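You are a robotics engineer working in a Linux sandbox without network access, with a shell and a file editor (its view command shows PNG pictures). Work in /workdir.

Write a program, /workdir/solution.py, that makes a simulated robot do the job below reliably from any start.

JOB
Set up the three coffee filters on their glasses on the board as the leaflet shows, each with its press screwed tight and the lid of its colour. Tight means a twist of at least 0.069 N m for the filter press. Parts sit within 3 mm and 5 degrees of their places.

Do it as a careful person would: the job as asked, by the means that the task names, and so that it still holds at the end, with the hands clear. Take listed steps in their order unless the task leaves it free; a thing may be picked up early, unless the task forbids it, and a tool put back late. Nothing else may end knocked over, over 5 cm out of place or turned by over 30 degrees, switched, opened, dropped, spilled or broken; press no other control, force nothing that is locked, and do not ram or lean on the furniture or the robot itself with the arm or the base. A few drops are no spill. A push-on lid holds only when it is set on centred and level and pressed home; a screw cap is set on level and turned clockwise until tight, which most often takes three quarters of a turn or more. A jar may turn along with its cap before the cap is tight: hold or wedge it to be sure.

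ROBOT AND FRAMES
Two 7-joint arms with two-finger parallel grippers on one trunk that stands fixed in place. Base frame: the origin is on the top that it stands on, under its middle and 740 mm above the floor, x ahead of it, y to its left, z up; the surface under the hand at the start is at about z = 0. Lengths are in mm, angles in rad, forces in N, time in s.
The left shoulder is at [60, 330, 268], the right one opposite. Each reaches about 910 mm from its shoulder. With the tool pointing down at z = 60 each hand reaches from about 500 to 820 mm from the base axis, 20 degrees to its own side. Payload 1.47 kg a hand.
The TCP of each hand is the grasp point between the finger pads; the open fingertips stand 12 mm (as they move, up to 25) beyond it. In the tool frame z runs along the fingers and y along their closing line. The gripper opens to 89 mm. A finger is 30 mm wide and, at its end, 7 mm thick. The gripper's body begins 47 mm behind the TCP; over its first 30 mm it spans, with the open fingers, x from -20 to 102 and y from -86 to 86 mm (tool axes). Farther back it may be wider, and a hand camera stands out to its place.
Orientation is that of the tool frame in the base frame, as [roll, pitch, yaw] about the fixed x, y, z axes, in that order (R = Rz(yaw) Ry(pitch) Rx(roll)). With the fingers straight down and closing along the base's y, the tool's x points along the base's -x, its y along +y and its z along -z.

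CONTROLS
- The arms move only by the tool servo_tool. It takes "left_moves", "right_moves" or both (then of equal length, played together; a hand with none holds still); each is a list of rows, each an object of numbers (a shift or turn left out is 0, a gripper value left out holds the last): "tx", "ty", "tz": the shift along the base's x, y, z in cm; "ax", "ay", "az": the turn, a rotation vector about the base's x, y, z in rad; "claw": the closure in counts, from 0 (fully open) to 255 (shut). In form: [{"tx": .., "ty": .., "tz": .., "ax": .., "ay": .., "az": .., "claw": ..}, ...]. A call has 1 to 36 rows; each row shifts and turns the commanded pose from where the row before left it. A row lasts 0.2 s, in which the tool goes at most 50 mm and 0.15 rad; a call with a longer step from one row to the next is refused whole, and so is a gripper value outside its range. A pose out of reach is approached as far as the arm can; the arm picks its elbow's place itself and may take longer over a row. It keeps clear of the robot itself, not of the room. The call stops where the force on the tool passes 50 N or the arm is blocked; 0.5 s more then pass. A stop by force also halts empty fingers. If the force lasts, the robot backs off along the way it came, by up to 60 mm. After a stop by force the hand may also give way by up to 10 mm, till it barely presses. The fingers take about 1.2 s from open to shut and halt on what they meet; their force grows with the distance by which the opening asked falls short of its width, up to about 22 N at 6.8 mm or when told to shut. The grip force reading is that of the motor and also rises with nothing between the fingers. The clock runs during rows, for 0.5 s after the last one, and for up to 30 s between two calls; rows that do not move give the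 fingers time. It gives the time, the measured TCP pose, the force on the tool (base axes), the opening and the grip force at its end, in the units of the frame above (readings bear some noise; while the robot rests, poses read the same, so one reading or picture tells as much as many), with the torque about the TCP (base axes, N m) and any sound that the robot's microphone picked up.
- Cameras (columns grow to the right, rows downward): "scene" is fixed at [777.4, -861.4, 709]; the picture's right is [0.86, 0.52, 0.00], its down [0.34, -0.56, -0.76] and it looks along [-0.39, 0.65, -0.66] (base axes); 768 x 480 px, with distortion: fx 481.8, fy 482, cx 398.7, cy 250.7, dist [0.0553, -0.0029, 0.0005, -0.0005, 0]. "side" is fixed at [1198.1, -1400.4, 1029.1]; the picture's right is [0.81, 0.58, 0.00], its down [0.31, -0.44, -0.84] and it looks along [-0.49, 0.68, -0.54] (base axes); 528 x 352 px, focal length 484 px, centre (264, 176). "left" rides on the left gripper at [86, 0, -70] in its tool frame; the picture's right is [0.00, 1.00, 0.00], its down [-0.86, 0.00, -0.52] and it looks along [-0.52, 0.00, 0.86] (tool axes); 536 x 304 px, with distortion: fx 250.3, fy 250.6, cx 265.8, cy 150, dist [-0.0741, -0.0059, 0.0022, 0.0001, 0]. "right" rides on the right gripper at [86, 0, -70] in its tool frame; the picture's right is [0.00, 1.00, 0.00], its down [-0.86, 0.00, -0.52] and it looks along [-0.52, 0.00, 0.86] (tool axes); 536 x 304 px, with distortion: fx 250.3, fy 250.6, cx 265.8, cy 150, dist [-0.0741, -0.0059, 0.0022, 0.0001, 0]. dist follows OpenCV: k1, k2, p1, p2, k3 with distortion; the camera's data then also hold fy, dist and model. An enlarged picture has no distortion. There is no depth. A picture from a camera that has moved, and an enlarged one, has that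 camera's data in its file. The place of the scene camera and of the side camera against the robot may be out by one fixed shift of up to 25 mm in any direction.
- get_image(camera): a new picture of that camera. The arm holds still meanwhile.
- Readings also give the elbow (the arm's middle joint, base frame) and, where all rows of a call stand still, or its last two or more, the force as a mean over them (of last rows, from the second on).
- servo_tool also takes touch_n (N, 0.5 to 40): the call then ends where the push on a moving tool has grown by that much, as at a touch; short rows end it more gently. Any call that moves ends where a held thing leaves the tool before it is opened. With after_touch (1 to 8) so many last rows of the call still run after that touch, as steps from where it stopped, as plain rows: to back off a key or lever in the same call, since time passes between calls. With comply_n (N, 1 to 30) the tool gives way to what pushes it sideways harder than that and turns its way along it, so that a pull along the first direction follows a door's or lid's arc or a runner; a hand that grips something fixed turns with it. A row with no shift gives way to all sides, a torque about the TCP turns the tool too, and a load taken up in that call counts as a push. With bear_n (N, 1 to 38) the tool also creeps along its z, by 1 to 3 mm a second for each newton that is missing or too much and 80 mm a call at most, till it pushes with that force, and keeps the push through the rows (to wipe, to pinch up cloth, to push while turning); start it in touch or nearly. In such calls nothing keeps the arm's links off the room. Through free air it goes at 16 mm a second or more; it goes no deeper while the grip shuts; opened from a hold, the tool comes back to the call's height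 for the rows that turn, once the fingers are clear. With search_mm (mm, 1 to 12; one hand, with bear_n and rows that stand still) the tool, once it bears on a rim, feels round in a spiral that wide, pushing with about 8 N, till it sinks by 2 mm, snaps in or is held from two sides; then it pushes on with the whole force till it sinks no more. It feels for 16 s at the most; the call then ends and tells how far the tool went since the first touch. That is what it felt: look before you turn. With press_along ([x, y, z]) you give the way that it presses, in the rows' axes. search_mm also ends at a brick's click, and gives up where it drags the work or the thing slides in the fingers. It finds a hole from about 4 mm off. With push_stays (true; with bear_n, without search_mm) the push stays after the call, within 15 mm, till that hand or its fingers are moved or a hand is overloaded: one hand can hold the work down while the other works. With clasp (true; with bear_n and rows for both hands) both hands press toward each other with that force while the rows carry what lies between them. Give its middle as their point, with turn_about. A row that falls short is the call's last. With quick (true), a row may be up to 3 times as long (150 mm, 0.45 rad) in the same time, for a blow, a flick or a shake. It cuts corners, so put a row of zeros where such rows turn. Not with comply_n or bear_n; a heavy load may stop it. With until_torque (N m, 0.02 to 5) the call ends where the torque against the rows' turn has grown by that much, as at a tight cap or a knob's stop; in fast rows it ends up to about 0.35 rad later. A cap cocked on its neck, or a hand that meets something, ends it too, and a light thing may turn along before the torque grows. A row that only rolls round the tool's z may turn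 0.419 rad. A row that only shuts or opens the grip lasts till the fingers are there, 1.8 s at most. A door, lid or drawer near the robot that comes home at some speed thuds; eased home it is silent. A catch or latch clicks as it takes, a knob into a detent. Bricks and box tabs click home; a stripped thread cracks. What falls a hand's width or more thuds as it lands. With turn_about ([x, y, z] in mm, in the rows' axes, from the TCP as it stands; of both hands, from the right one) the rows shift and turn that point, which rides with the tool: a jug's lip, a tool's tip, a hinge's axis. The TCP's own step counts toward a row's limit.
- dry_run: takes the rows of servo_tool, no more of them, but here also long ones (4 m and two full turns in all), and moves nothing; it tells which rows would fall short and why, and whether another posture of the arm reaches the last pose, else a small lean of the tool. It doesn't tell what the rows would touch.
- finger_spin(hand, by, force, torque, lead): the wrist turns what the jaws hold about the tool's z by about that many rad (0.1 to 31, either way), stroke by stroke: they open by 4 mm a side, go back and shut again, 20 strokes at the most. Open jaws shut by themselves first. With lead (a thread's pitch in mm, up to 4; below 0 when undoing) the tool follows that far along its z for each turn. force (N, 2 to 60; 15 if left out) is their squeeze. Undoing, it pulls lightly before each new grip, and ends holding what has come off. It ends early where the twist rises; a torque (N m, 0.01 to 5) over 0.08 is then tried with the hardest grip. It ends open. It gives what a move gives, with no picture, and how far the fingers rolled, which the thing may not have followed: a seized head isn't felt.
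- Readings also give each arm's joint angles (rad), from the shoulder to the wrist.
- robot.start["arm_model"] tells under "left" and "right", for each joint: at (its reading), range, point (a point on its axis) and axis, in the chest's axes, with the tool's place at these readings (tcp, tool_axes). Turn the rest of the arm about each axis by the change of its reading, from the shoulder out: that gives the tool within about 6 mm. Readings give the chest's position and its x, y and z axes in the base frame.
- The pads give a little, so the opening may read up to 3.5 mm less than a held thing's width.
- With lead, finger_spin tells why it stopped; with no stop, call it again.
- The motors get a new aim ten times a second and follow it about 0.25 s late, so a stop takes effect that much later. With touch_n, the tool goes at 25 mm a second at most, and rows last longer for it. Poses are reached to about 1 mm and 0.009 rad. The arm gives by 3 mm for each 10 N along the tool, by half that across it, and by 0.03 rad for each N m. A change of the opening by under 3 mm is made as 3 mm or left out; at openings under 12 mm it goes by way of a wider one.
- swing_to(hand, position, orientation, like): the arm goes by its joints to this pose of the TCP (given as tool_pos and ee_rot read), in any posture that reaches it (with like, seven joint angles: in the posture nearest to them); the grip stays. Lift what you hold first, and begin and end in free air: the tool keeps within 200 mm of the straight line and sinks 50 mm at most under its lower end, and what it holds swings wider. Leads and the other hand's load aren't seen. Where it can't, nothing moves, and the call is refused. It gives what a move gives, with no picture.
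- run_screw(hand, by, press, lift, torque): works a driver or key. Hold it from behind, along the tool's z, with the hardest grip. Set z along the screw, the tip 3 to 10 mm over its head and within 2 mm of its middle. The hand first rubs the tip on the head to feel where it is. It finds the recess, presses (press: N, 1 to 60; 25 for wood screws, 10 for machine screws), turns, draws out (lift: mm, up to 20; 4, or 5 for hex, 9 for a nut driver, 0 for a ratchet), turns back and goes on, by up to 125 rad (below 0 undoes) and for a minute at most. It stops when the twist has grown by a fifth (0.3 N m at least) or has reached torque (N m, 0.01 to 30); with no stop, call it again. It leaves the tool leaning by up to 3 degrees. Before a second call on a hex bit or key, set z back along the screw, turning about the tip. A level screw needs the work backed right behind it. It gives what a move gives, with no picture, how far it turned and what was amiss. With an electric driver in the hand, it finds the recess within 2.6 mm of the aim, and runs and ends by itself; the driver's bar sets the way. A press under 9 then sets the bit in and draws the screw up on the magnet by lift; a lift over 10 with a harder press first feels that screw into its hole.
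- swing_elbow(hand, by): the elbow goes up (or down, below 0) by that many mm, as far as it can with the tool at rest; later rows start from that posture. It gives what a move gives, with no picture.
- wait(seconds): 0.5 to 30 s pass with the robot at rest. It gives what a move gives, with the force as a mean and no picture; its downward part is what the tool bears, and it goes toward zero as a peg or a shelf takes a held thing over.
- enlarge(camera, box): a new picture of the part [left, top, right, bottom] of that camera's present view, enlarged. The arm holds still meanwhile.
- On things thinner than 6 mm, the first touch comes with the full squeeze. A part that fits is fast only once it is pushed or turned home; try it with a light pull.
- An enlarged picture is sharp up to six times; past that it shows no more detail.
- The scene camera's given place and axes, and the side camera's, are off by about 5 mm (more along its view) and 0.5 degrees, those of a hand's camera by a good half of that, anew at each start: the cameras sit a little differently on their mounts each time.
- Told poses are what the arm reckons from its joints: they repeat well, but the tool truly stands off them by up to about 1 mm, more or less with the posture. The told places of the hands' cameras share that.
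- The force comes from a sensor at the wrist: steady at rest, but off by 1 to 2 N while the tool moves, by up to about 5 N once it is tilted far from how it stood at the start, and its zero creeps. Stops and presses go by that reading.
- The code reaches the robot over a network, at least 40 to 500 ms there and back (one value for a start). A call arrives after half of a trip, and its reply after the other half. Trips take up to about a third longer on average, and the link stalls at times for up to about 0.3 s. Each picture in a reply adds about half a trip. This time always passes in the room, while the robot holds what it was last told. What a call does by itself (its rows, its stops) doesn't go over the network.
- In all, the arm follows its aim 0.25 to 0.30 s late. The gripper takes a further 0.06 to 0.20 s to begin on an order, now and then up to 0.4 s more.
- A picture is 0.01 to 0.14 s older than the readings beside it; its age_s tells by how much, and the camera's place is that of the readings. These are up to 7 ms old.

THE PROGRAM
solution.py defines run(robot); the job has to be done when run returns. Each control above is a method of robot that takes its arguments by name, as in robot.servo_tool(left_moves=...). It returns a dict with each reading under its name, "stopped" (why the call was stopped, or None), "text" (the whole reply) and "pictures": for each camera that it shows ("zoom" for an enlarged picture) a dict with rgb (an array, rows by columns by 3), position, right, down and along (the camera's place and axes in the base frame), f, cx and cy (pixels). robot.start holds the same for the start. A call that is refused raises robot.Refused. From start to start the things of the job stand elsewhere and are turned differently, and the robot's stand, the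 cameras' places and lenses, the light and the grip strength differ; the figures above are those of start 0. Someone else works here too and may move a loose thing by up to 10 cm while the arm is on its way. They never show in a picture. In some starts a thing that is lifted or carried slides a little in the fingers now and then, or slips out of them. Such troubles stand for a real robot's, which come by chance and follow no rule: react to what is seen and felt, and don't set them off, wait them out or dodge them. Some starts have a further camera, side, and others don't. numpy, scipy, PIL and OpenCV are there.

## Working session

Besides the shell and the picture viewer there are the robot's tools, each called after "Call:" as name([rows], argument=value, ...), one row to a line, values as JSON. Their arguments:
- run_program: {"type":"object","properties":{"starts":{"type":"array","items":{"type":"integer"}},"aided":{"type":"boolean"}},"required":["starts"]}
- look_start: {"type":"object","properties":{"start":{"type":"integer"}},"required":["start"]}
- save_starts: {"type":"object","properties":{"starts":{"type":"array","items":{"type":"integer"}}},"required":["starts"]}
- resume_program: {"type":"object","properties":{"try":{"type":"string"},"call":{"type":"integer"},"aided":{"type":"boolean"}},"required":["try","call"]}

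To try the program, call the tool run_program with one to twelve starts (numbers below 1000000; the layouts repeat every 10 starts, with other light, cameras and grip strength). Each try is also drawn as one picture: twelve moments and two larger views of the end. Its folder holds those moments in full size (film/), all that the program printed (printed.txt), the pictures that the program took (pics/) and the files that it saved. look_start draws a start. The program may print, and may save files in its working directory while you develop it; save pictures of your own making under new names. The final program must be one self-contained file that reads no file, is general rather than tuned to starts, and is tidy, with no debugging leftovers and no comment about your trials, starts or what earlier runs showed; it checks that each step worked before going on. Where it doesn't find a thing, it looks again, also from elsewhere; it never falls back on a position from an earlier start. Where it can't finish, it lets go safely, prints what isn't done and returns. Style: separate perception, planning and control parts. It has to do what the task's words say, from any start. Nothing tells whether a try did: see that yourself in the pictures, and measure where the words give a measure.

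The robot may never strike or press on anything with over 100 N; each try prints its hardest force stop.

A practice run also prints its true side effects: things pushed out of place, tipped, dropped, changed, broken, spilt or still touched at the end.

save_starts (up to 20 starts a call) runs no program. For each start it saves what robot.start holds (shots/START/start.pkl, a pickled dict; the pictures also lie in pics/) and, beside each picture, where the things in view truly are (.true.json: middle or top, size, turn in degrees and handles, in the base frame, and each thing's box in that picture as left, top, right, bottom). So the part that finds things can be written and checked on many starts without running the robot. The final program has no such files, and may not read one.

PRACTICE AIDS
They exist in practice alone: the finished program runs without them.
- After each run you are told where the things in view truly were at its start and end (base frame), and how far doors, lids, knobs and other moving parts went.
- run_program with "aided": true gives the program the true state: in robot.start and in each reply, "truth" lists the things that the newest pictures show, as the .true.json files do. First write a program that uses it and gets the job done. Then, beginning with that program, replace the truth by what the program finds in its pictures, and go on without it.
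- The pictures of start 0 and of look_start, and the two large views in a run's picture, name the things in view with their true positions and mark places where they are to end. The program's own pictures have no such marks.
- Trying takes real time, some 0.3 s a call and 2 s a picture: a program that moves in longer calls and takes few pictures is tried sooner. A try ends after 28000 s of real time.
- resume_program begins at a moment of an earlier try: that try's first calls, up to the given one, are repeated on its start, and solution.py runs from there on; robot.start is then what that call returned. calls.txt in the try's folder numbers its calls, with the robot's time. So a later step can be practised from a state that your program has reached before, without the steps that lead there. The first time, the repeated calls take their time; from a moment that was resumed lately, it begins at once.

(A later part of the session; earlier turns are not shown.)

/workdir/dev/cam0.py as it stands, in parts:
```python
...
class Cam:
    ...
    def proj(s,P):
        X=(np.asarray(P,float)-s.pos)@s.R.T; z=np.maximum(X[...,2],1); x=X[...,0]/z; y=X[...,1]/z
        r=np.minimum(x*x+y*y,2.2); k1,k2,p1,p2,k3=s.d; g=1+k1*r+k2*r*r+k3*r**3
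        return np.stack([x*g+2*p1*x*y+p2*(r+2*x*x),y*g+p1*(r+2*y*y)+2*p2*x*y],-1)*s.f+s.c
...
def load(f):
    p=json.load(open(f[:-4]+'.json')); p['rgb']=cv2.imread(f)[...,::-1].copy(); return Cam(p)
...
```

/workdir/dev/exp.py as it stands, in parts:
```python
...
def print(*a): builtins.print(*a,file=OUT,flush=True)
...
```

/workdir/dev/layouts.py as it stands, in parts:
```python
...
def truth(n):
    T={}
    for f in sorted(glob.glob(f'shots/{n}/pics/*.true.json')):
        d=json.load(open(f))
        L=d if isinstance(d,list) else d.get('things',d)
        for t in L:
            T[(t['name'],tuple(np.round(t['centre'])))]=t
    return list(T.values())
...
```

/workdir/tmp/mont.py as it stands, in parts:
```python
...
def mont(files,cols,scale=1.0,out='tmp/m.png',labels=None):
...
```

View /workdir/tmp/a.png

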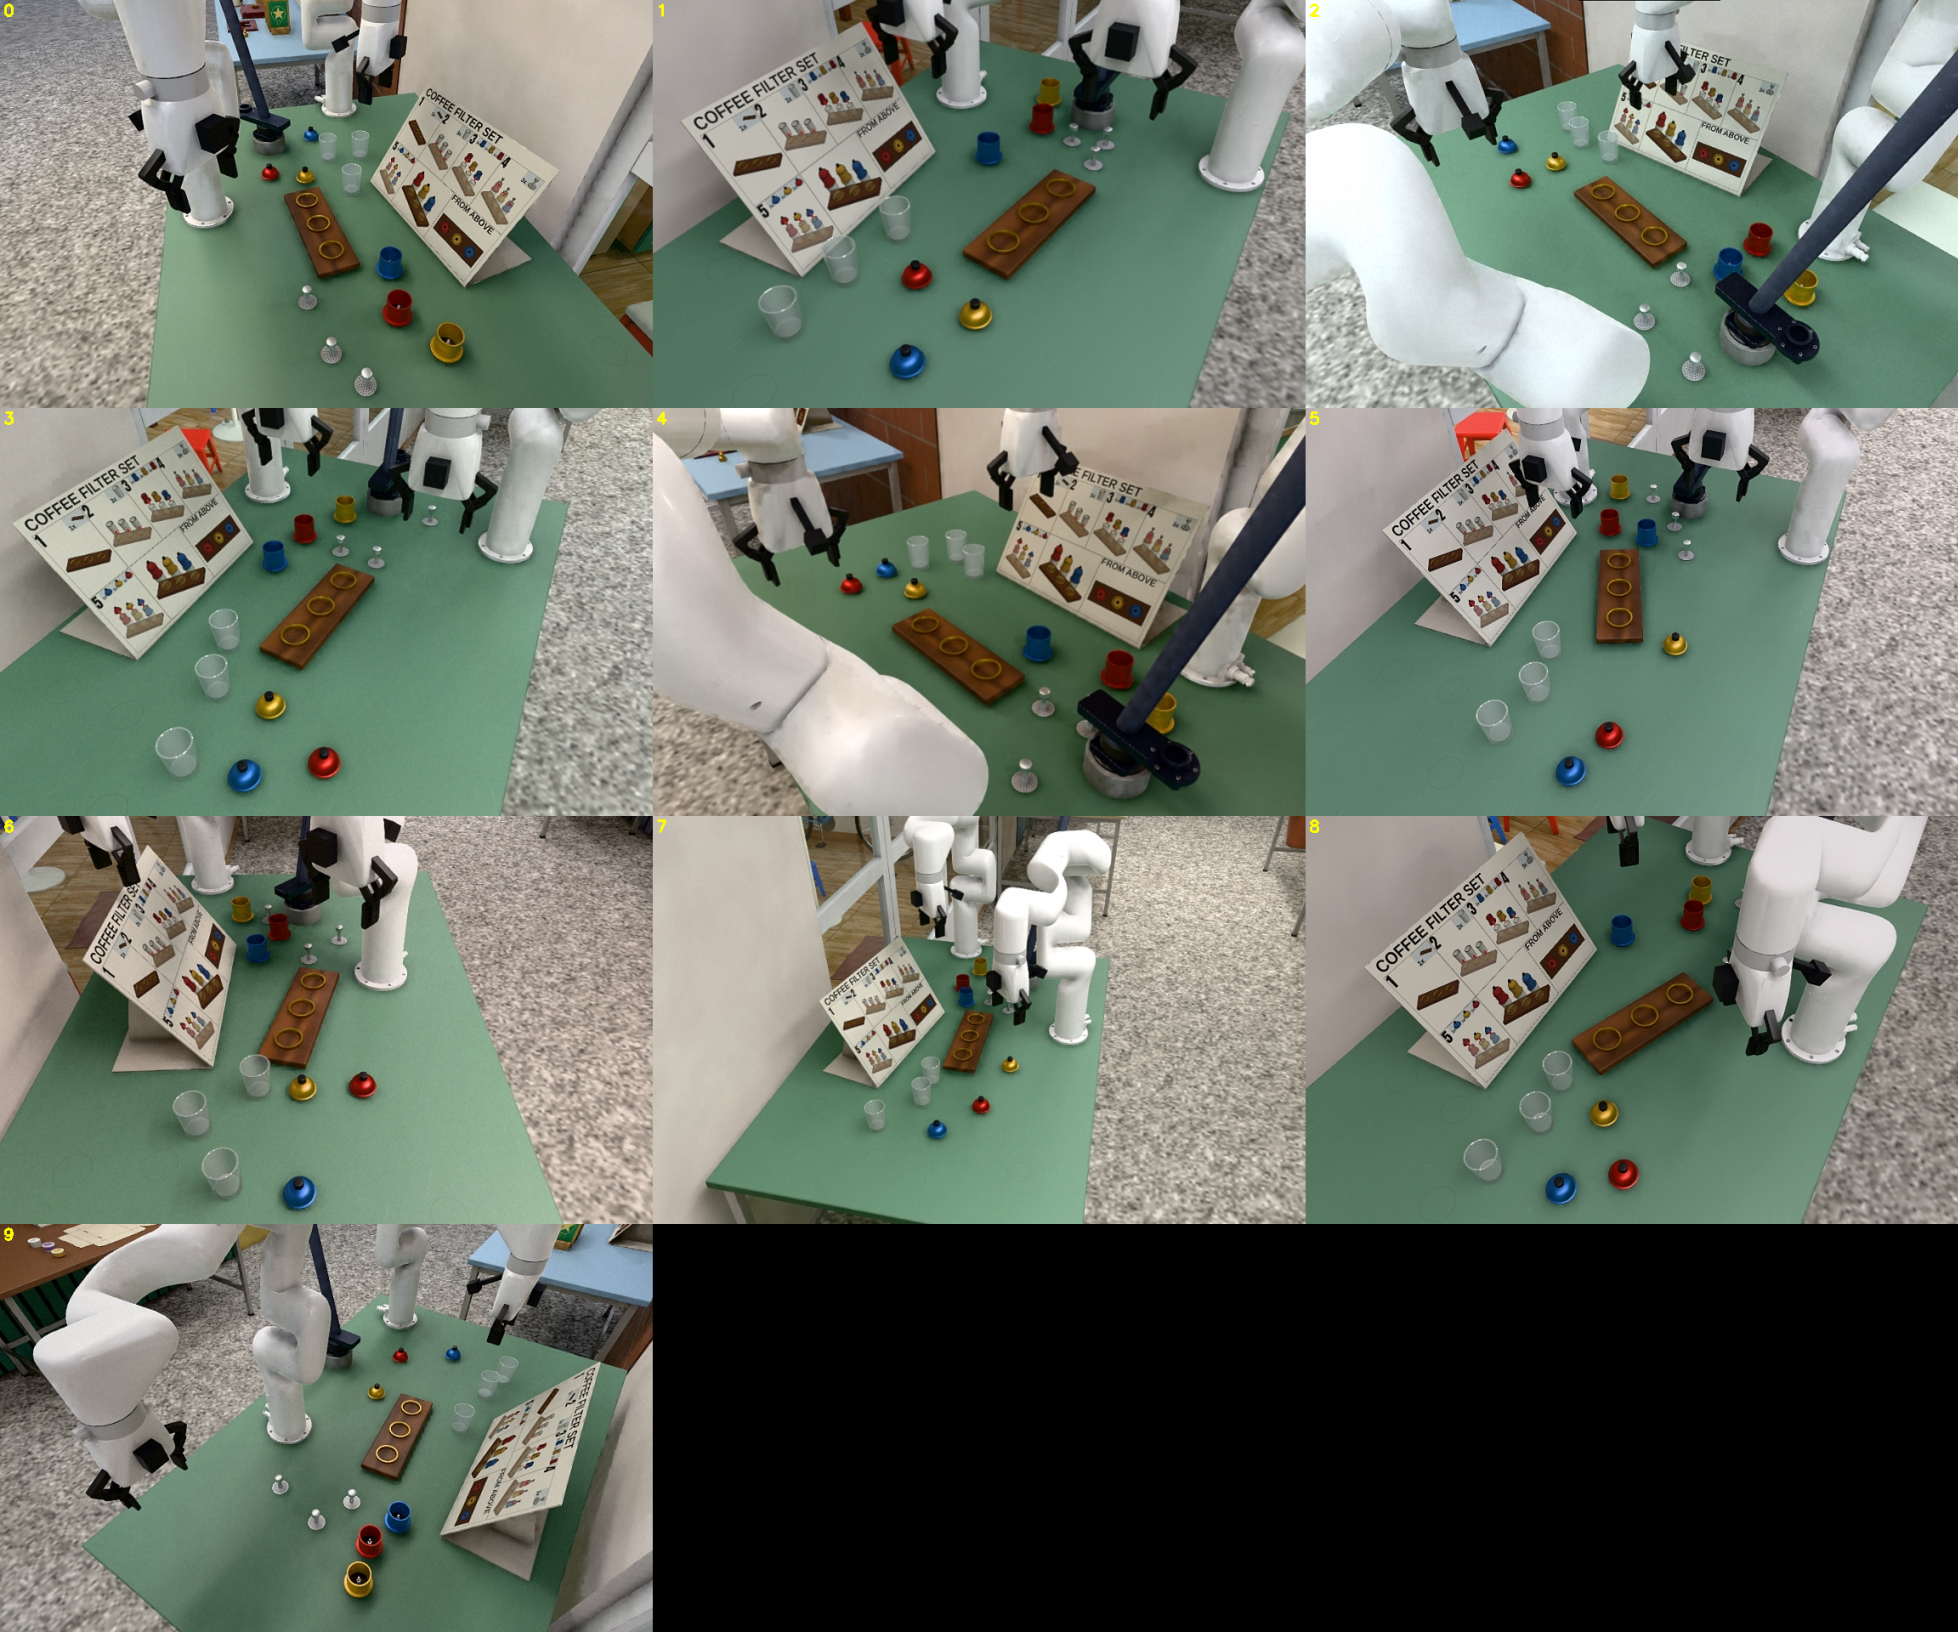

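View /workdir/tmp/b.png

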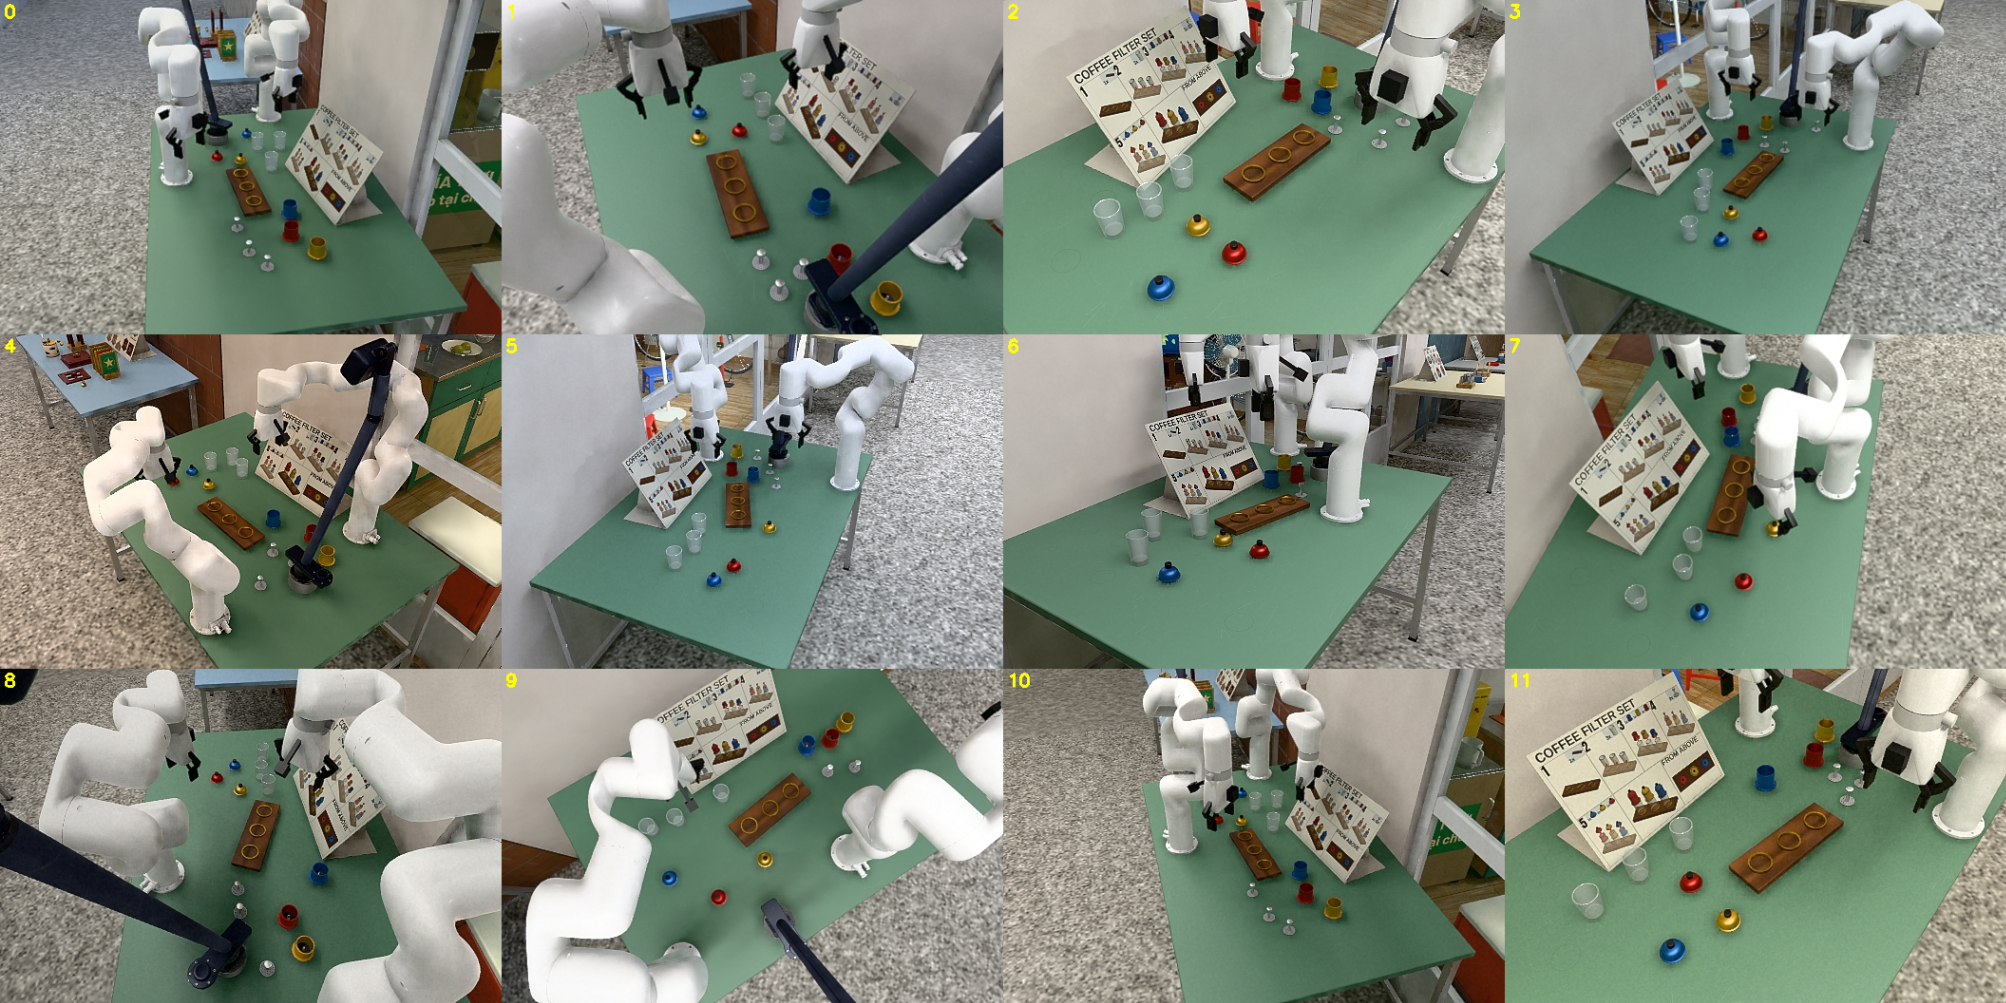

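```bash
cd /workdir && cat > dev/col.py <<'E'
import sys,glob,json; sys.path.insert(0,'dev')
from cam0 import *
ims=[]
def feat(rgb):
    L=np.log(cv2.GaussianBlur(rgb,(0,0),.7).astype(np.float32)+10)
    return np.stack([L[...,0]-L[...,1],L[...,2]-L[...,1],L[...,1]],-1)
S={}
for n in range(20):
    for cam in('scene','side','left','right'):
        f=f'shots/{n}/pics/000_{cam}.png'; c=load(f); F=feat(c.rgb)
        g=(F[...,0]<-.15)&(F[...,0]>-.7)&(F[...,1]<-.04)&(F[...,1]>-.5)&(F[...,2]>4)
        if g.mean()<.03: print(n,cam,'none'); continue
        ref=np.median(F[g],0)
        if n<8: print(n,cam,'%.2f'%g.mean(),ref,np.percentile(F[g]-ref,[2,98],axis=0).T.ravel())
        D=F-ref
        for t in json.load(open(f[:-4]+'.true.json'))['things']:
            l,tp,r,b=t['box']; w,h=r-l,b-tp
            if t['name']=='leaflet' or min(w,h)<8: continue
            S.setdefault(t['name'],[]).append(D[max(0,tp+h//5):b-h//5,max(0,l+w//5):r-w//5].reshape(-1,3)[::1 if w<60 else 5])
        S.setdefault('table',[]).append(D[g][::50])
for k,v in S.items():
    v=np.vstack(v); H=np.histogram2d(v[:,1],v[:,0],[240,300],[[-2.4,1.6],[-2.3,2.7]])[0]
    im=cv2.cvtColor(255-np.clip(np.log1p(H)/np.log1p(H.max())*255,0,255).astype(np.uint8)[::-1].copy(),cv2.COLOR_GRAY2BGR); im=cv2.resize(im,None,fx=1.5,fy=1.5,interpolation=0)
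    for a in np.arange(-2,2.6,.5): cv2.line(im,(int((a+2.3)*90),0),(int((a+2.3)*90),360),(255,0,0) if a==0 else (255,200,200))
    for a in np.arange(-2,1.6,.5): cv2.line(im,(0,int((1.6-a)*90)),(450,int((1.6-a)*90)),(255,0,0) if a==0 else (255,200,200))
    cv2.putText(im,k,(5,15),0,.5,(0,0,255)); ims.append(im)
sys.path.insert(0,'tmp'); from mont import mont
mont(ims,4,1,'tmp/a.png')
E
python3 dev/col.py
```

```text
0 scene 0.32 [-0.28 -0.23  4.81] [-0.14  0.1  -0.1   0.05 -0.43  0.36]
0 side 0.26 [-0.32 -0.21  4.79] [-0.16  0.13 -0.09  0.07 -0.47  0.31]
0 left 0.45 [-0.26 -0.2   4.94] [-0.05  0.07 -0.06  0.06 -0.31  0.13]Traceback (most recent call last):
  File "/workdir/dev/col.py", line 17, in <module>
    l,tp,r,b=t['box']; w,h=r-l,b-tp
             ~^^^^^^^
KeyError: 'box'
```

View /workdir/tmp/a.png

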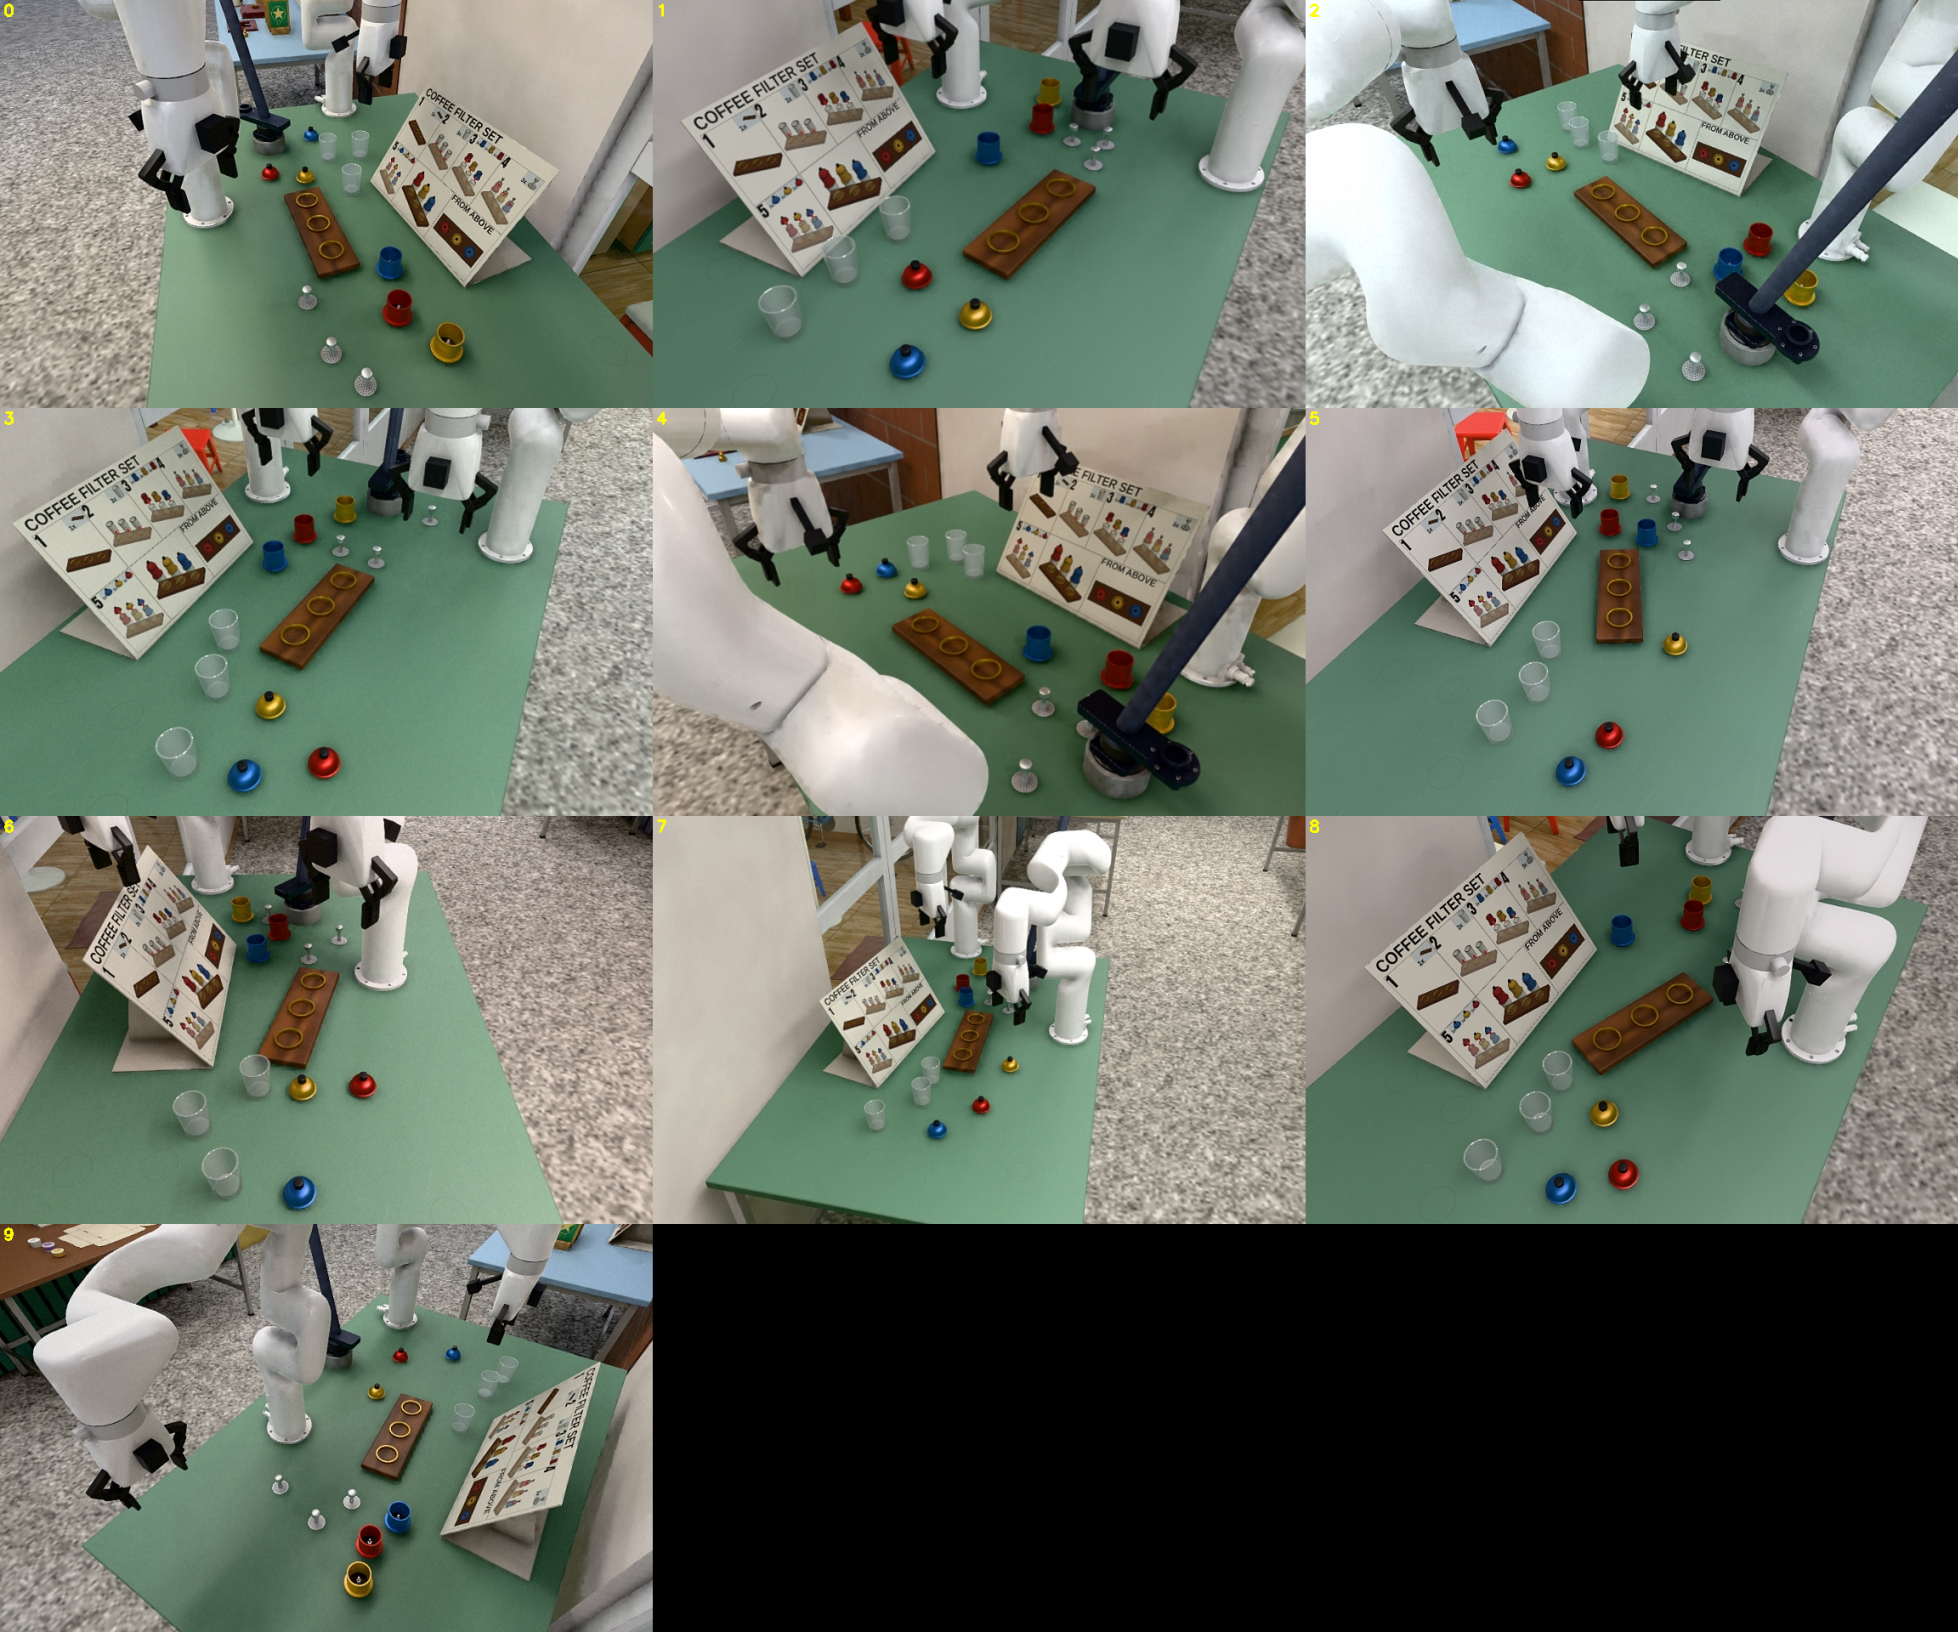

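```bash
cd /workdir && sed -i "s/            l,tp,r,b=t\['box'\]/            if 'box' not in t: continue\n            l,tp,r,b=t['box']/" dev/col.py && python3 dev/col.py
```

```text
0 scene 0.32 [-0.28 -0.23  4.81] [-0.14  0.1  -0.1   0.05 -0.43  0.36]
0 side 0.26 [-0.32 -0.21  4.79] [-0.16  0.13 -0.09  0.07 -0.47  0.31]
0 left 0.45 [-0.26 -0.2   4.94] [-0.05  0.07 -0.06  0.06 -0.31  0.13]
0 right 0.49 [-0.28 -0.2   4.89] [-0.08  0.06 -0.08  0.04 -0.36  0.25]
1 scene 0.49 [-0.32 -0.16  4.87] [-0.11  0.08 -0.05  0.03 -0.4   0.17]
1 side 0.35 [-0.32 -0.17  4.83] [-0.17  0.11 -0.08  0.05 -0.51  0.3 ]
1 left 0.52 [-0.31 -0.12  5.16] [-0.1   0.09 -0.05  0.04 -0.4   0.16]
1 right 0.43 [-0.24 -0.15  5.02] [-0.08  0.07 -0.04  0.03 -0.34  0.14]
2 scene 0.31 [-0.34 -0.18  4.97] [-0.09  0.12 -0.08  0.07 -0.44  0.22]
2 side 0.52 [-0.29 -0.2   5.07] [-0.03  0.07 -0.04  0.03 -0.32  0.13]
2 left 0.47 [-0.25 -0.21  5.02] [-0.04  0.07 -0.04  0.04 -0.26  0.19]
2 right 0.44 [-0.19 -0.2   5.19] [-0.05  0.03 -0.04  0.02 -0.33  0.12]
3 scene 0.47 [-0.34 -0.2   4.95] [-0.1   0.12 -0.06  0.07 -0.39  0.18]
3 side 0.28 [-0.35 -0.17  4.91] [-0.11  0.15 -0.1   0.06 -0.58  0.2 ]
3 left 0.58 [-0.27 -0.18  4.93] [-0.1   0.06 -0.07  0.04 -0.4   0.15]
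3 right 0.52 [-0.26 -0.16  4.98] [-0.15  0.08 -0.08  0.05 -0.52  0.12]
4 scene 0.26 [-0.28 -0.29  4.65] [-0.11  0.09 -0.15  0.07 -0.42  0.26]
4 side 0.21 [-0.26 -0.3   4.69] [-0.29  0.08 -0.14  0.06 -0.39  0.22]
4 left 0.53 [-0.3  -0.2   4.95] [-0.07  0.08 -0.08  0.06 -0.29  0.22]
4 right 0.46 [-0.2  -0.23  4.86] [-0.09  0.04 -0.1   0.03 -0.39  0.14]
5 scene 0.44 [-0.29 -0.14  4.93] [-0.08  0.06 -0.04  0.03 -0.39  0.15]
5 side 0.23 [-0.34 -0.11  4.96] [-0.08  0.11 -0.09  0.03 -0.56  0.14]
5 left 0.51 [-0.28 -0.1   5.09] [-0.08  0.05 -0.05  0.03 -0.44  0.1 ]
5 right 0.46 [-0.28 -0.09  5.08] [-0.06  0.07 -0.04  0.03 -0.41  0.08]
6 scene 0.42 [-0.24 -0.19  5.01] [-0.16  0.07 -0.17  0.04 -0.76  0.25]
6 side 0.33 [-0.29 -0.17  5.  ] [-0.08  0.07 -0.13  0.02 -0.76  0.12]
6 left 0.51 [-0.23 -0.18  5.16] [-0.1   0.07 -0.09  0.04 -0.54  0.15]
6 right 0.16 [-0.23 -0.18  5.02] [-0.2   0.07 -0.17  0.04 -0.77  0.12]
7 scene 0.23 [-0.3  -0.2   5.02] [-0.13  0.09 -0.15  0.04 -0.63  0.19]
7 side 0.35 [-0.32 -0.21  4.92] [-0.09  0.13 -0.07  0.06 -0.41  0.27]
7 left 0.54 [-0.33 -0.19  4.99] [-0.09  0.15 -0.07  0.08 -0.39  0.17]
7 right 0.43 [-0.35 -0.17  4.94] [-0.1   0.15 -0.07  0.08 -0.39  0.31]
```

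View /workdir/tmp/a.png

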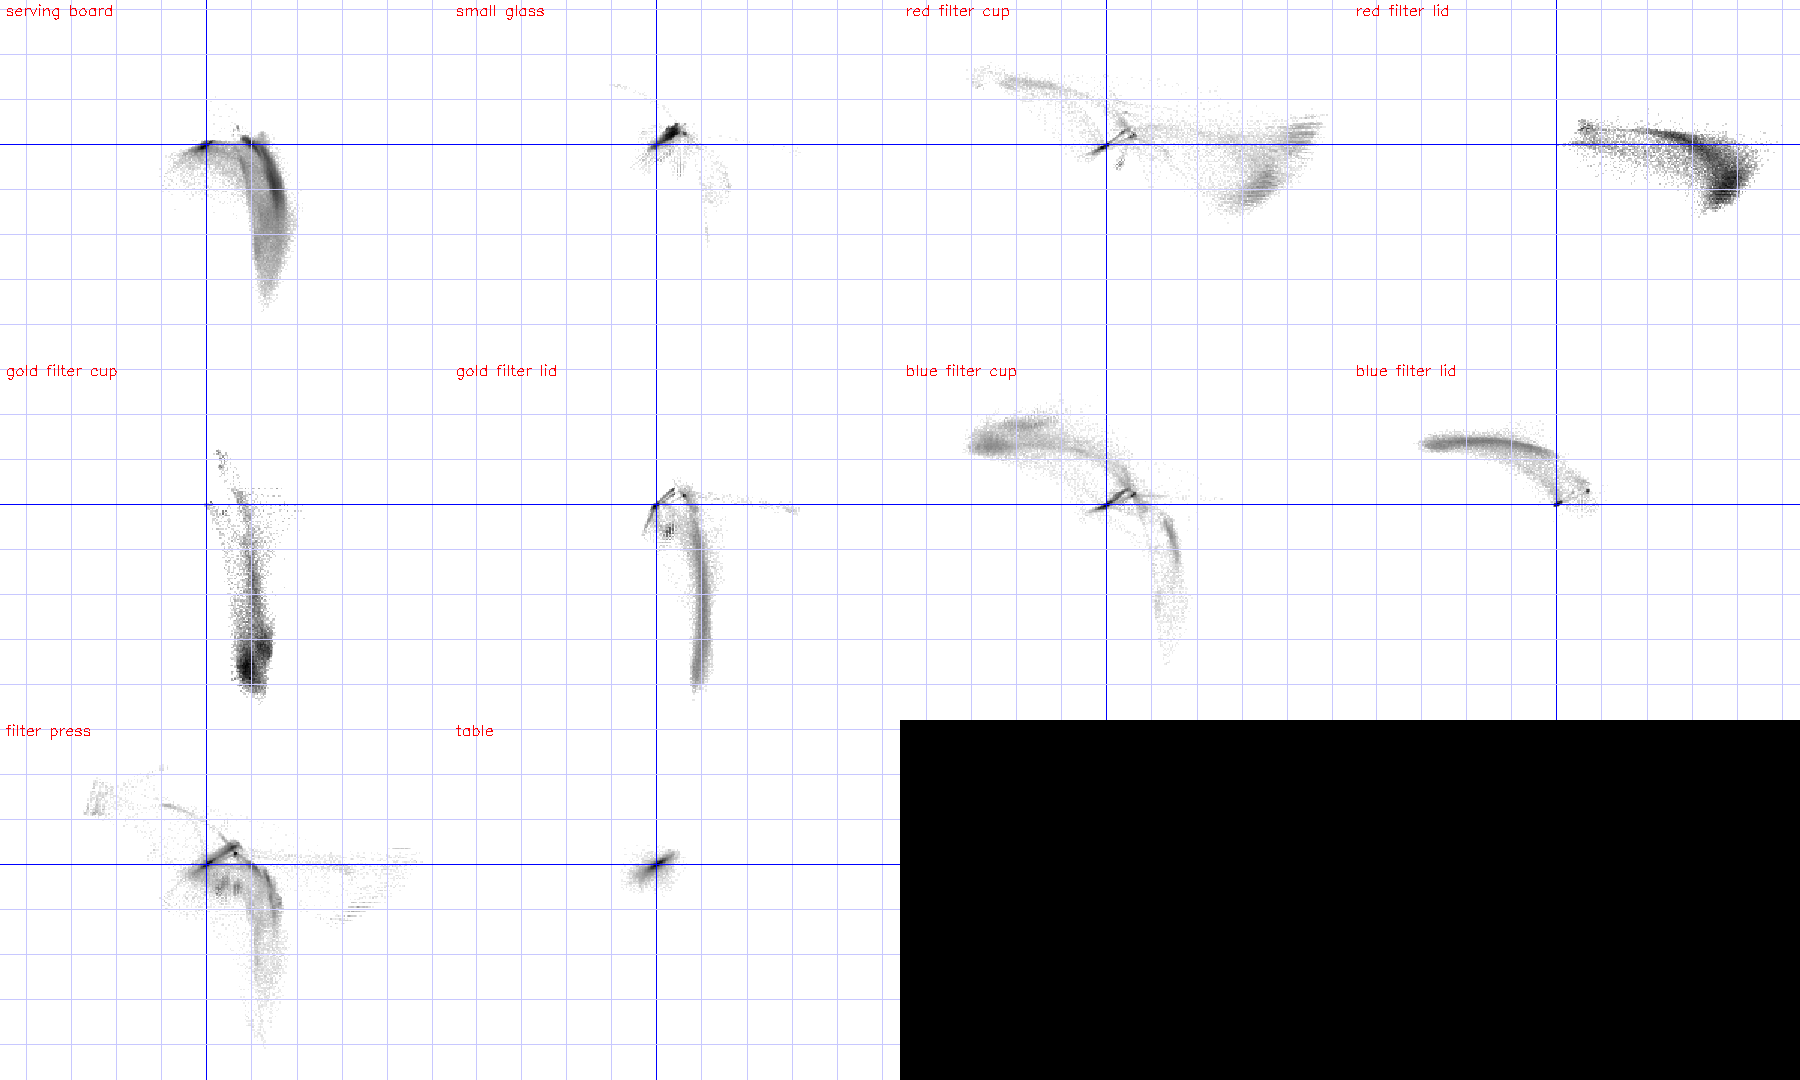

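```bash
cd /workdir && cat runs/017_start3/pics/270_zoom.json; echo; cat shots/3/pics/000_left.json; echo; python3 - <<'E'
import pickle
st=pickle.load(open('shots/3/start.pkl','rb'))
print({k:(v if k not in('pictures','text','arm_model') else type(v)) for k,v in st.items()})
print({k:v for k,v in st['pictures']['left'].items() if k!='rgb'})
L=pickle.load(open('runs/017_start3/log.pkl','rb'))
seen=set()
for n,k,r in L:
    if n not in seen: seen.add(n); print(n,list(r.keys()))
E
python3 - <<'E'
import pickle,numpy as np
for n in range(20):
    st=pickle.load(open(f'/workdir/shots/{n}/start.pkl','rb'))
    print(n,st['left_tool_pos'],st['left_joint angles'],st['right_tool_pos'],st['right_joint angles'])
E
```

```text
{"position": [499.3, 100.0, 309.6], "right": [0.8403, -0.542, 0.0014], "down": [-0.4648, -0.7192, 0.5165], "along": [-0.2789, -0.4347, -0.8563], "f": 526.1, "cx": 265.3, "cy": 166.4, "age_s": 0.033}
{"position": [319.3, 223.1, 330.6], "right": [0.0009, 1.0, -0.0052], "down": [0.8575, 0.0019, 0.5145], "along": [0.5145, -0.0049, -0.8575], "f": 250.3, "cx": 265.8, "cy": 150.0, "fy": 250.6, "dist": [-0.0741, -0.0059, 0.0022, 0.0001, 0], "model": "radial", "age_s": 0.036}
{'stopped': None, 'text': <class 'str'>, 'time_s': 0.0, 'left_tool_pos': [405.2, 222.8, 260.9], 'left_ee_rot': [-3.136, -0.001, 3.141], 'left_ft_force': [0.0, 0.0, 0.0], 'left_wrist_torque': [0.0, 0.0, 0.0], 'left_finger_gap': 88.8, 'left_grip_force': 0.0, 'left_joint angles': [1.311, -0.616, -0.826, 2.304, -0.449, 1.311, -2.431], 'left_elbow': [60.9, 476.0, 528.0], 'right_tool_pos': [387.1, -61.5, 293.6], 'right_ee_rot': [3.14, 0.002, 3.138], 'right_ft_force': [0.0, 0.0, 0.0], 'right_wrist_torque': [0.0, 0.0, 0.0], 'right_finger_gap': 88.8, 'right_grip_force': 0.0, 'right_joint angles': [0.648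, -0.188, 0.037, 2.054, 0.007, 1.274, -2.459], 'right_elbow': [56.0, -331.1, 565.9], 'chest position': [-0.2, 0.1, 268.0], 'chest axes': [[1.0, -0.0004, 0.0], [0.0004, 1.0, 0.0], [0.0, 0.0, 1.0]], 'pictures': <class 'dict'>, 'arm_model': <class 'dict'>}
{'position': array([319.3, 223.1, 330.6]), 'right': array([ 9.0e-04,  1.0e+00, -5.2e-03]), 'down': array([0.8575, 0.0019, 0.5145]), 'along': array([ 0.5145, -0.0049, -0.8575]), 'f': 250.3, 'cx': 265.8, 'cy': 150.0, 'fy': 250.6, 'dist': array([-0.0741, -0.0059,  0.0022,  0.0001,  0.    ]), 'model': 'radial', 'age_s': 0.036}
servo_tool ['stopped', 'text', 'time_s', 'left_tool_pos', 'left_ee_rot', 'left_ft_force', 'left_wrist_torque', 'left_finger_gap', 'left_grip_force', 'left_joint angles', 'left_elbow', 'right_tool_pos', 'right_ee_rot', 'right_ft_force', 'right_wrist_torque', 'right_finger_gap', 'right_grip_force', 'right_joint angles', 'right_elbow', "right joints allow a turn about the tool's z of", 'chest position', 'chest axes', 'truth']
swing_to ['stopped', 'text', 'time_s', 'left_tool_pos', 'left_ee_rot', 'left_ft_force', 'left_wrist_torque', 'left_finger_gap', 'left_grip_force', 'left_joint angles', 'left_elbow', 'right_tool_pos', 'right_ee_rot', 'right_ft_force', 'right_wrist_torque', 'right_finger_gap', 'right_grip_force', 'right_joint angles', 'right_elbow', 'chest position', 'chest axes', 'truth']
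enlarge ['stopped', 'text', '3.47 times; it has an f, cx and cy of its own', 'truth']
get_image ['stopped', 'text', 'taken', 'truth']
0 [386.4, -59.6, 309.4] [0.817, 0.098, 0.061, 1.689, -0.007, 1.353, -2.265] [347.7, -538.7, 340.9] [-0.951, -0.435, 0.255, 2.122, 0.106, 1.44, 2.409]
1 [425.2, 182.9, 311.8] [1.18, -0.384, -0.665, 2.091, -0.239, 1.365, -2.543] [428.8, -173.5, 284.4] [1.044, -0.314, -0.565, 2.145, -0.175, 1.269, -2.587]
2 [442.6, 269.5, 299.1] [1.243, -0.536, -0.867, 2.133, -0.408, 1.391, -2.616] [441.2, -140.0, 256.1] [1.203, -0.211, -0.686, 2.131, -0.145, 1.18, -2.557]
3 [405.2, 222.8, 260.9] [1.311, -0.616, -0.826, 2.304, -0.449, 1.311, -2.431] [387.1, -61.5, 293.6] [0.648, -0.188, 0.037, 2.054, 0.007, 1.274, -2.459]
4 [464.5, 264.0, 246.8] [1.482, -0.579, -1.112, 2.182, -0.538, 1.285, -2.529] [371.6, -122.8, 299.7] [1.012, -0.384, -0.358, 2.189, -0.136, 1.314, -2.429]
5 [360.6, 152.7, 316.0] [1.073, -0.496, -0.426, 2.21, -0.201, 1.393, -2.412] [439.3, -145.6, 249.5] [1.457, -0.295, -0.915, 2.157, -0.251, 1.18, -2.48]
6 [335.9, 458.0, 352.0] [-0.939, -0.639, 0.344, 2.21, 0.204, 1.539, 2.478] [462.7, 10.7, 303.4] [0.546, 0.168, 0.173, 1.621, -0.03, 1.354, -2.419]
7 [414.7, 488.6, 317.0] [-1.082, -0.37, 0.552, 2.093, 0.197, 1.372, 2.543] [389.4, 40.1, 349.1] [0.757, 0.063, 0.091, 1.62, -0.007, 1.461, -2.295]
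8 [281.4, 423.9, 247.1] [-0.932, -0.935, 0.394, 2.651, 0.319, 1.396, 2.393] [384.5, 73.9, 344.2] [0.833, 0.143, 0.068, 1.536, -0.01, 1.464, -2.241]
9 [461.7, 37.3, 265.4] [0.403, 0.07, 0.234, 1.852, -0.017, 1.22, -2.498] [123.4, -726.0, 263.1] [-1.621, -0.257, 0.19, 2.203, 0.052, 1.19, 1.684]
10 [460.2, -50.6, 221.3] [0.583, 0.284, 0.202, 1.705, -0.061, 1.157, -2.339] [374.8, -516.3, 351.2] [-1.03, -0.415, 0.389, 2.058, 0.155, 1.471, 2.454]
11 [391.1, 246.6, 291.5] [0.625, -0.492, -0.307, 2.299, -0.147, 1.321, -2.756] [379.0, -98.0, 342.1] [0.864, -0.291, -0.199, 2.007, -0.058, 1.419, -2.459]
12 [412.6, 209.8, 291.3] [1.452, -0.634, -0.871, 2.19, -0.478, 1.412, -2.37] [380.6, -91.8, 342.7] [0.801, -0.271, -0.138, 1.99, -0.038, 1.421, -2.468]
13 [414.8, 205.5, 293.5] [1.419, -0.592, -0.852, 2.18, -0.44, 1.396, -2.4] [386.8, -61.8, 322.5] [0.627, -0.192, 0.056, 1.974, 0.01, 1.36, -2.463]
14 [443.8, 262.2, 308.5] [1.22, -0.501, -0.838, 2.103, -0.37, 1.401, -2.63] [444.0, -129.9, 279.2] [0.824, -0.157, -0.319, 2.056, -0.054, 1.237, -2.616]
15 [459.1, 247.3, 286.5] [1.304, -0.442, -0.929, 2.11, -0.361, 1.323, -2.625] [435.8, -155.9, 272.2] [1.452, -0.356, -0.894, 2.128, -0.291, 1.257, -2.459]
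16 [445.0, 461.1, 275.4] [-1.161, -0.333, 0.735, 2.149, 0.232, 1.251, 2.613] [390.7, 32.1, 319.8] [0.745, 0.037, 0.089, 1.735, -0.003, 1.37, -2.311]
17 [438.2, 492.9, 271.3] [-1.178, -0.29, 0.691, 2.142, 0.195, 1.232, 2.569] [458.8, 62.7, 242.4] [0.707, 0.295, 0.082, 1.625, -0.026, 1.222, -2.347]
18 [422.1, 441.1, 257.4] [-0.916, -0.386, 0.545, 2.279, 0.209, 1.203, 2.66] [462.5, 11.5, 294.1] [0.539, 0.171, 0.182, 1.644, -0.031, 1.33, -2.414]
19 [390.2, 33.1, 290.3] [0.548, -0.119, 0.173, 1.991, 0.021, 1.267, -2.426] [443.2, -388.2, 325.2] [-1.066, -0.449, 0.737, 2.068, 0.3, 1.424, 2.714]
```

```bash
cd /workdir && python3 - <<'E'
import sys; sys.path.insert(0,'dev')
from cam0 import *
# lid profile from the side view: silhouette half-width against height
c=load('runs/017_start3/pics/254_zoom.png'); print(c.pos,c.R,c.f,c.c)
C=np.array([560.3,99.7,310.]); d=(C-c.pos)*[1,1,0]; d/=np.linalg.norm(d); s=np.cross(d,[0,0,1])
X,Z=np.meshgrid(np.arange(-32,32,.05),np.arange(38,-4,-.05))
uv=c.proj(C+X[...,None]*s+Z[...,None]*np.array([0,0,1.])).astype(np.float32)
im=cv2.remap(c.rgb,uv[...,0],uv[...,1],cv2.INTER_CUBIC)[...,::-1].copy()
for x in range(-30,31,5): cv2.line(im,((x+32)*20,0),((x+32)*20,840),(255,255,255),1); cv2.putText(im,str(x),((x+32)*20,15),0,.5,(0,0,255))
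for z in range(0,38,5): cv2.line(im,(0,(38-z)*20),(1280,(38-z)*20),(255,255,255),1); cv2.putText(im,str(z),(0,(38-z)*20),0,.5,(0,0,255))
cv2.imwrite('tmp/a.png',im)
E
```

```text
[442.2 -47.9 328.7] [[-0.78  0.62  0.  ]
 [ 0.   -0.    1.  ]
 [ 0.62  0.78 -0.  ]] [830. 830.] [270.6 153.4]
```

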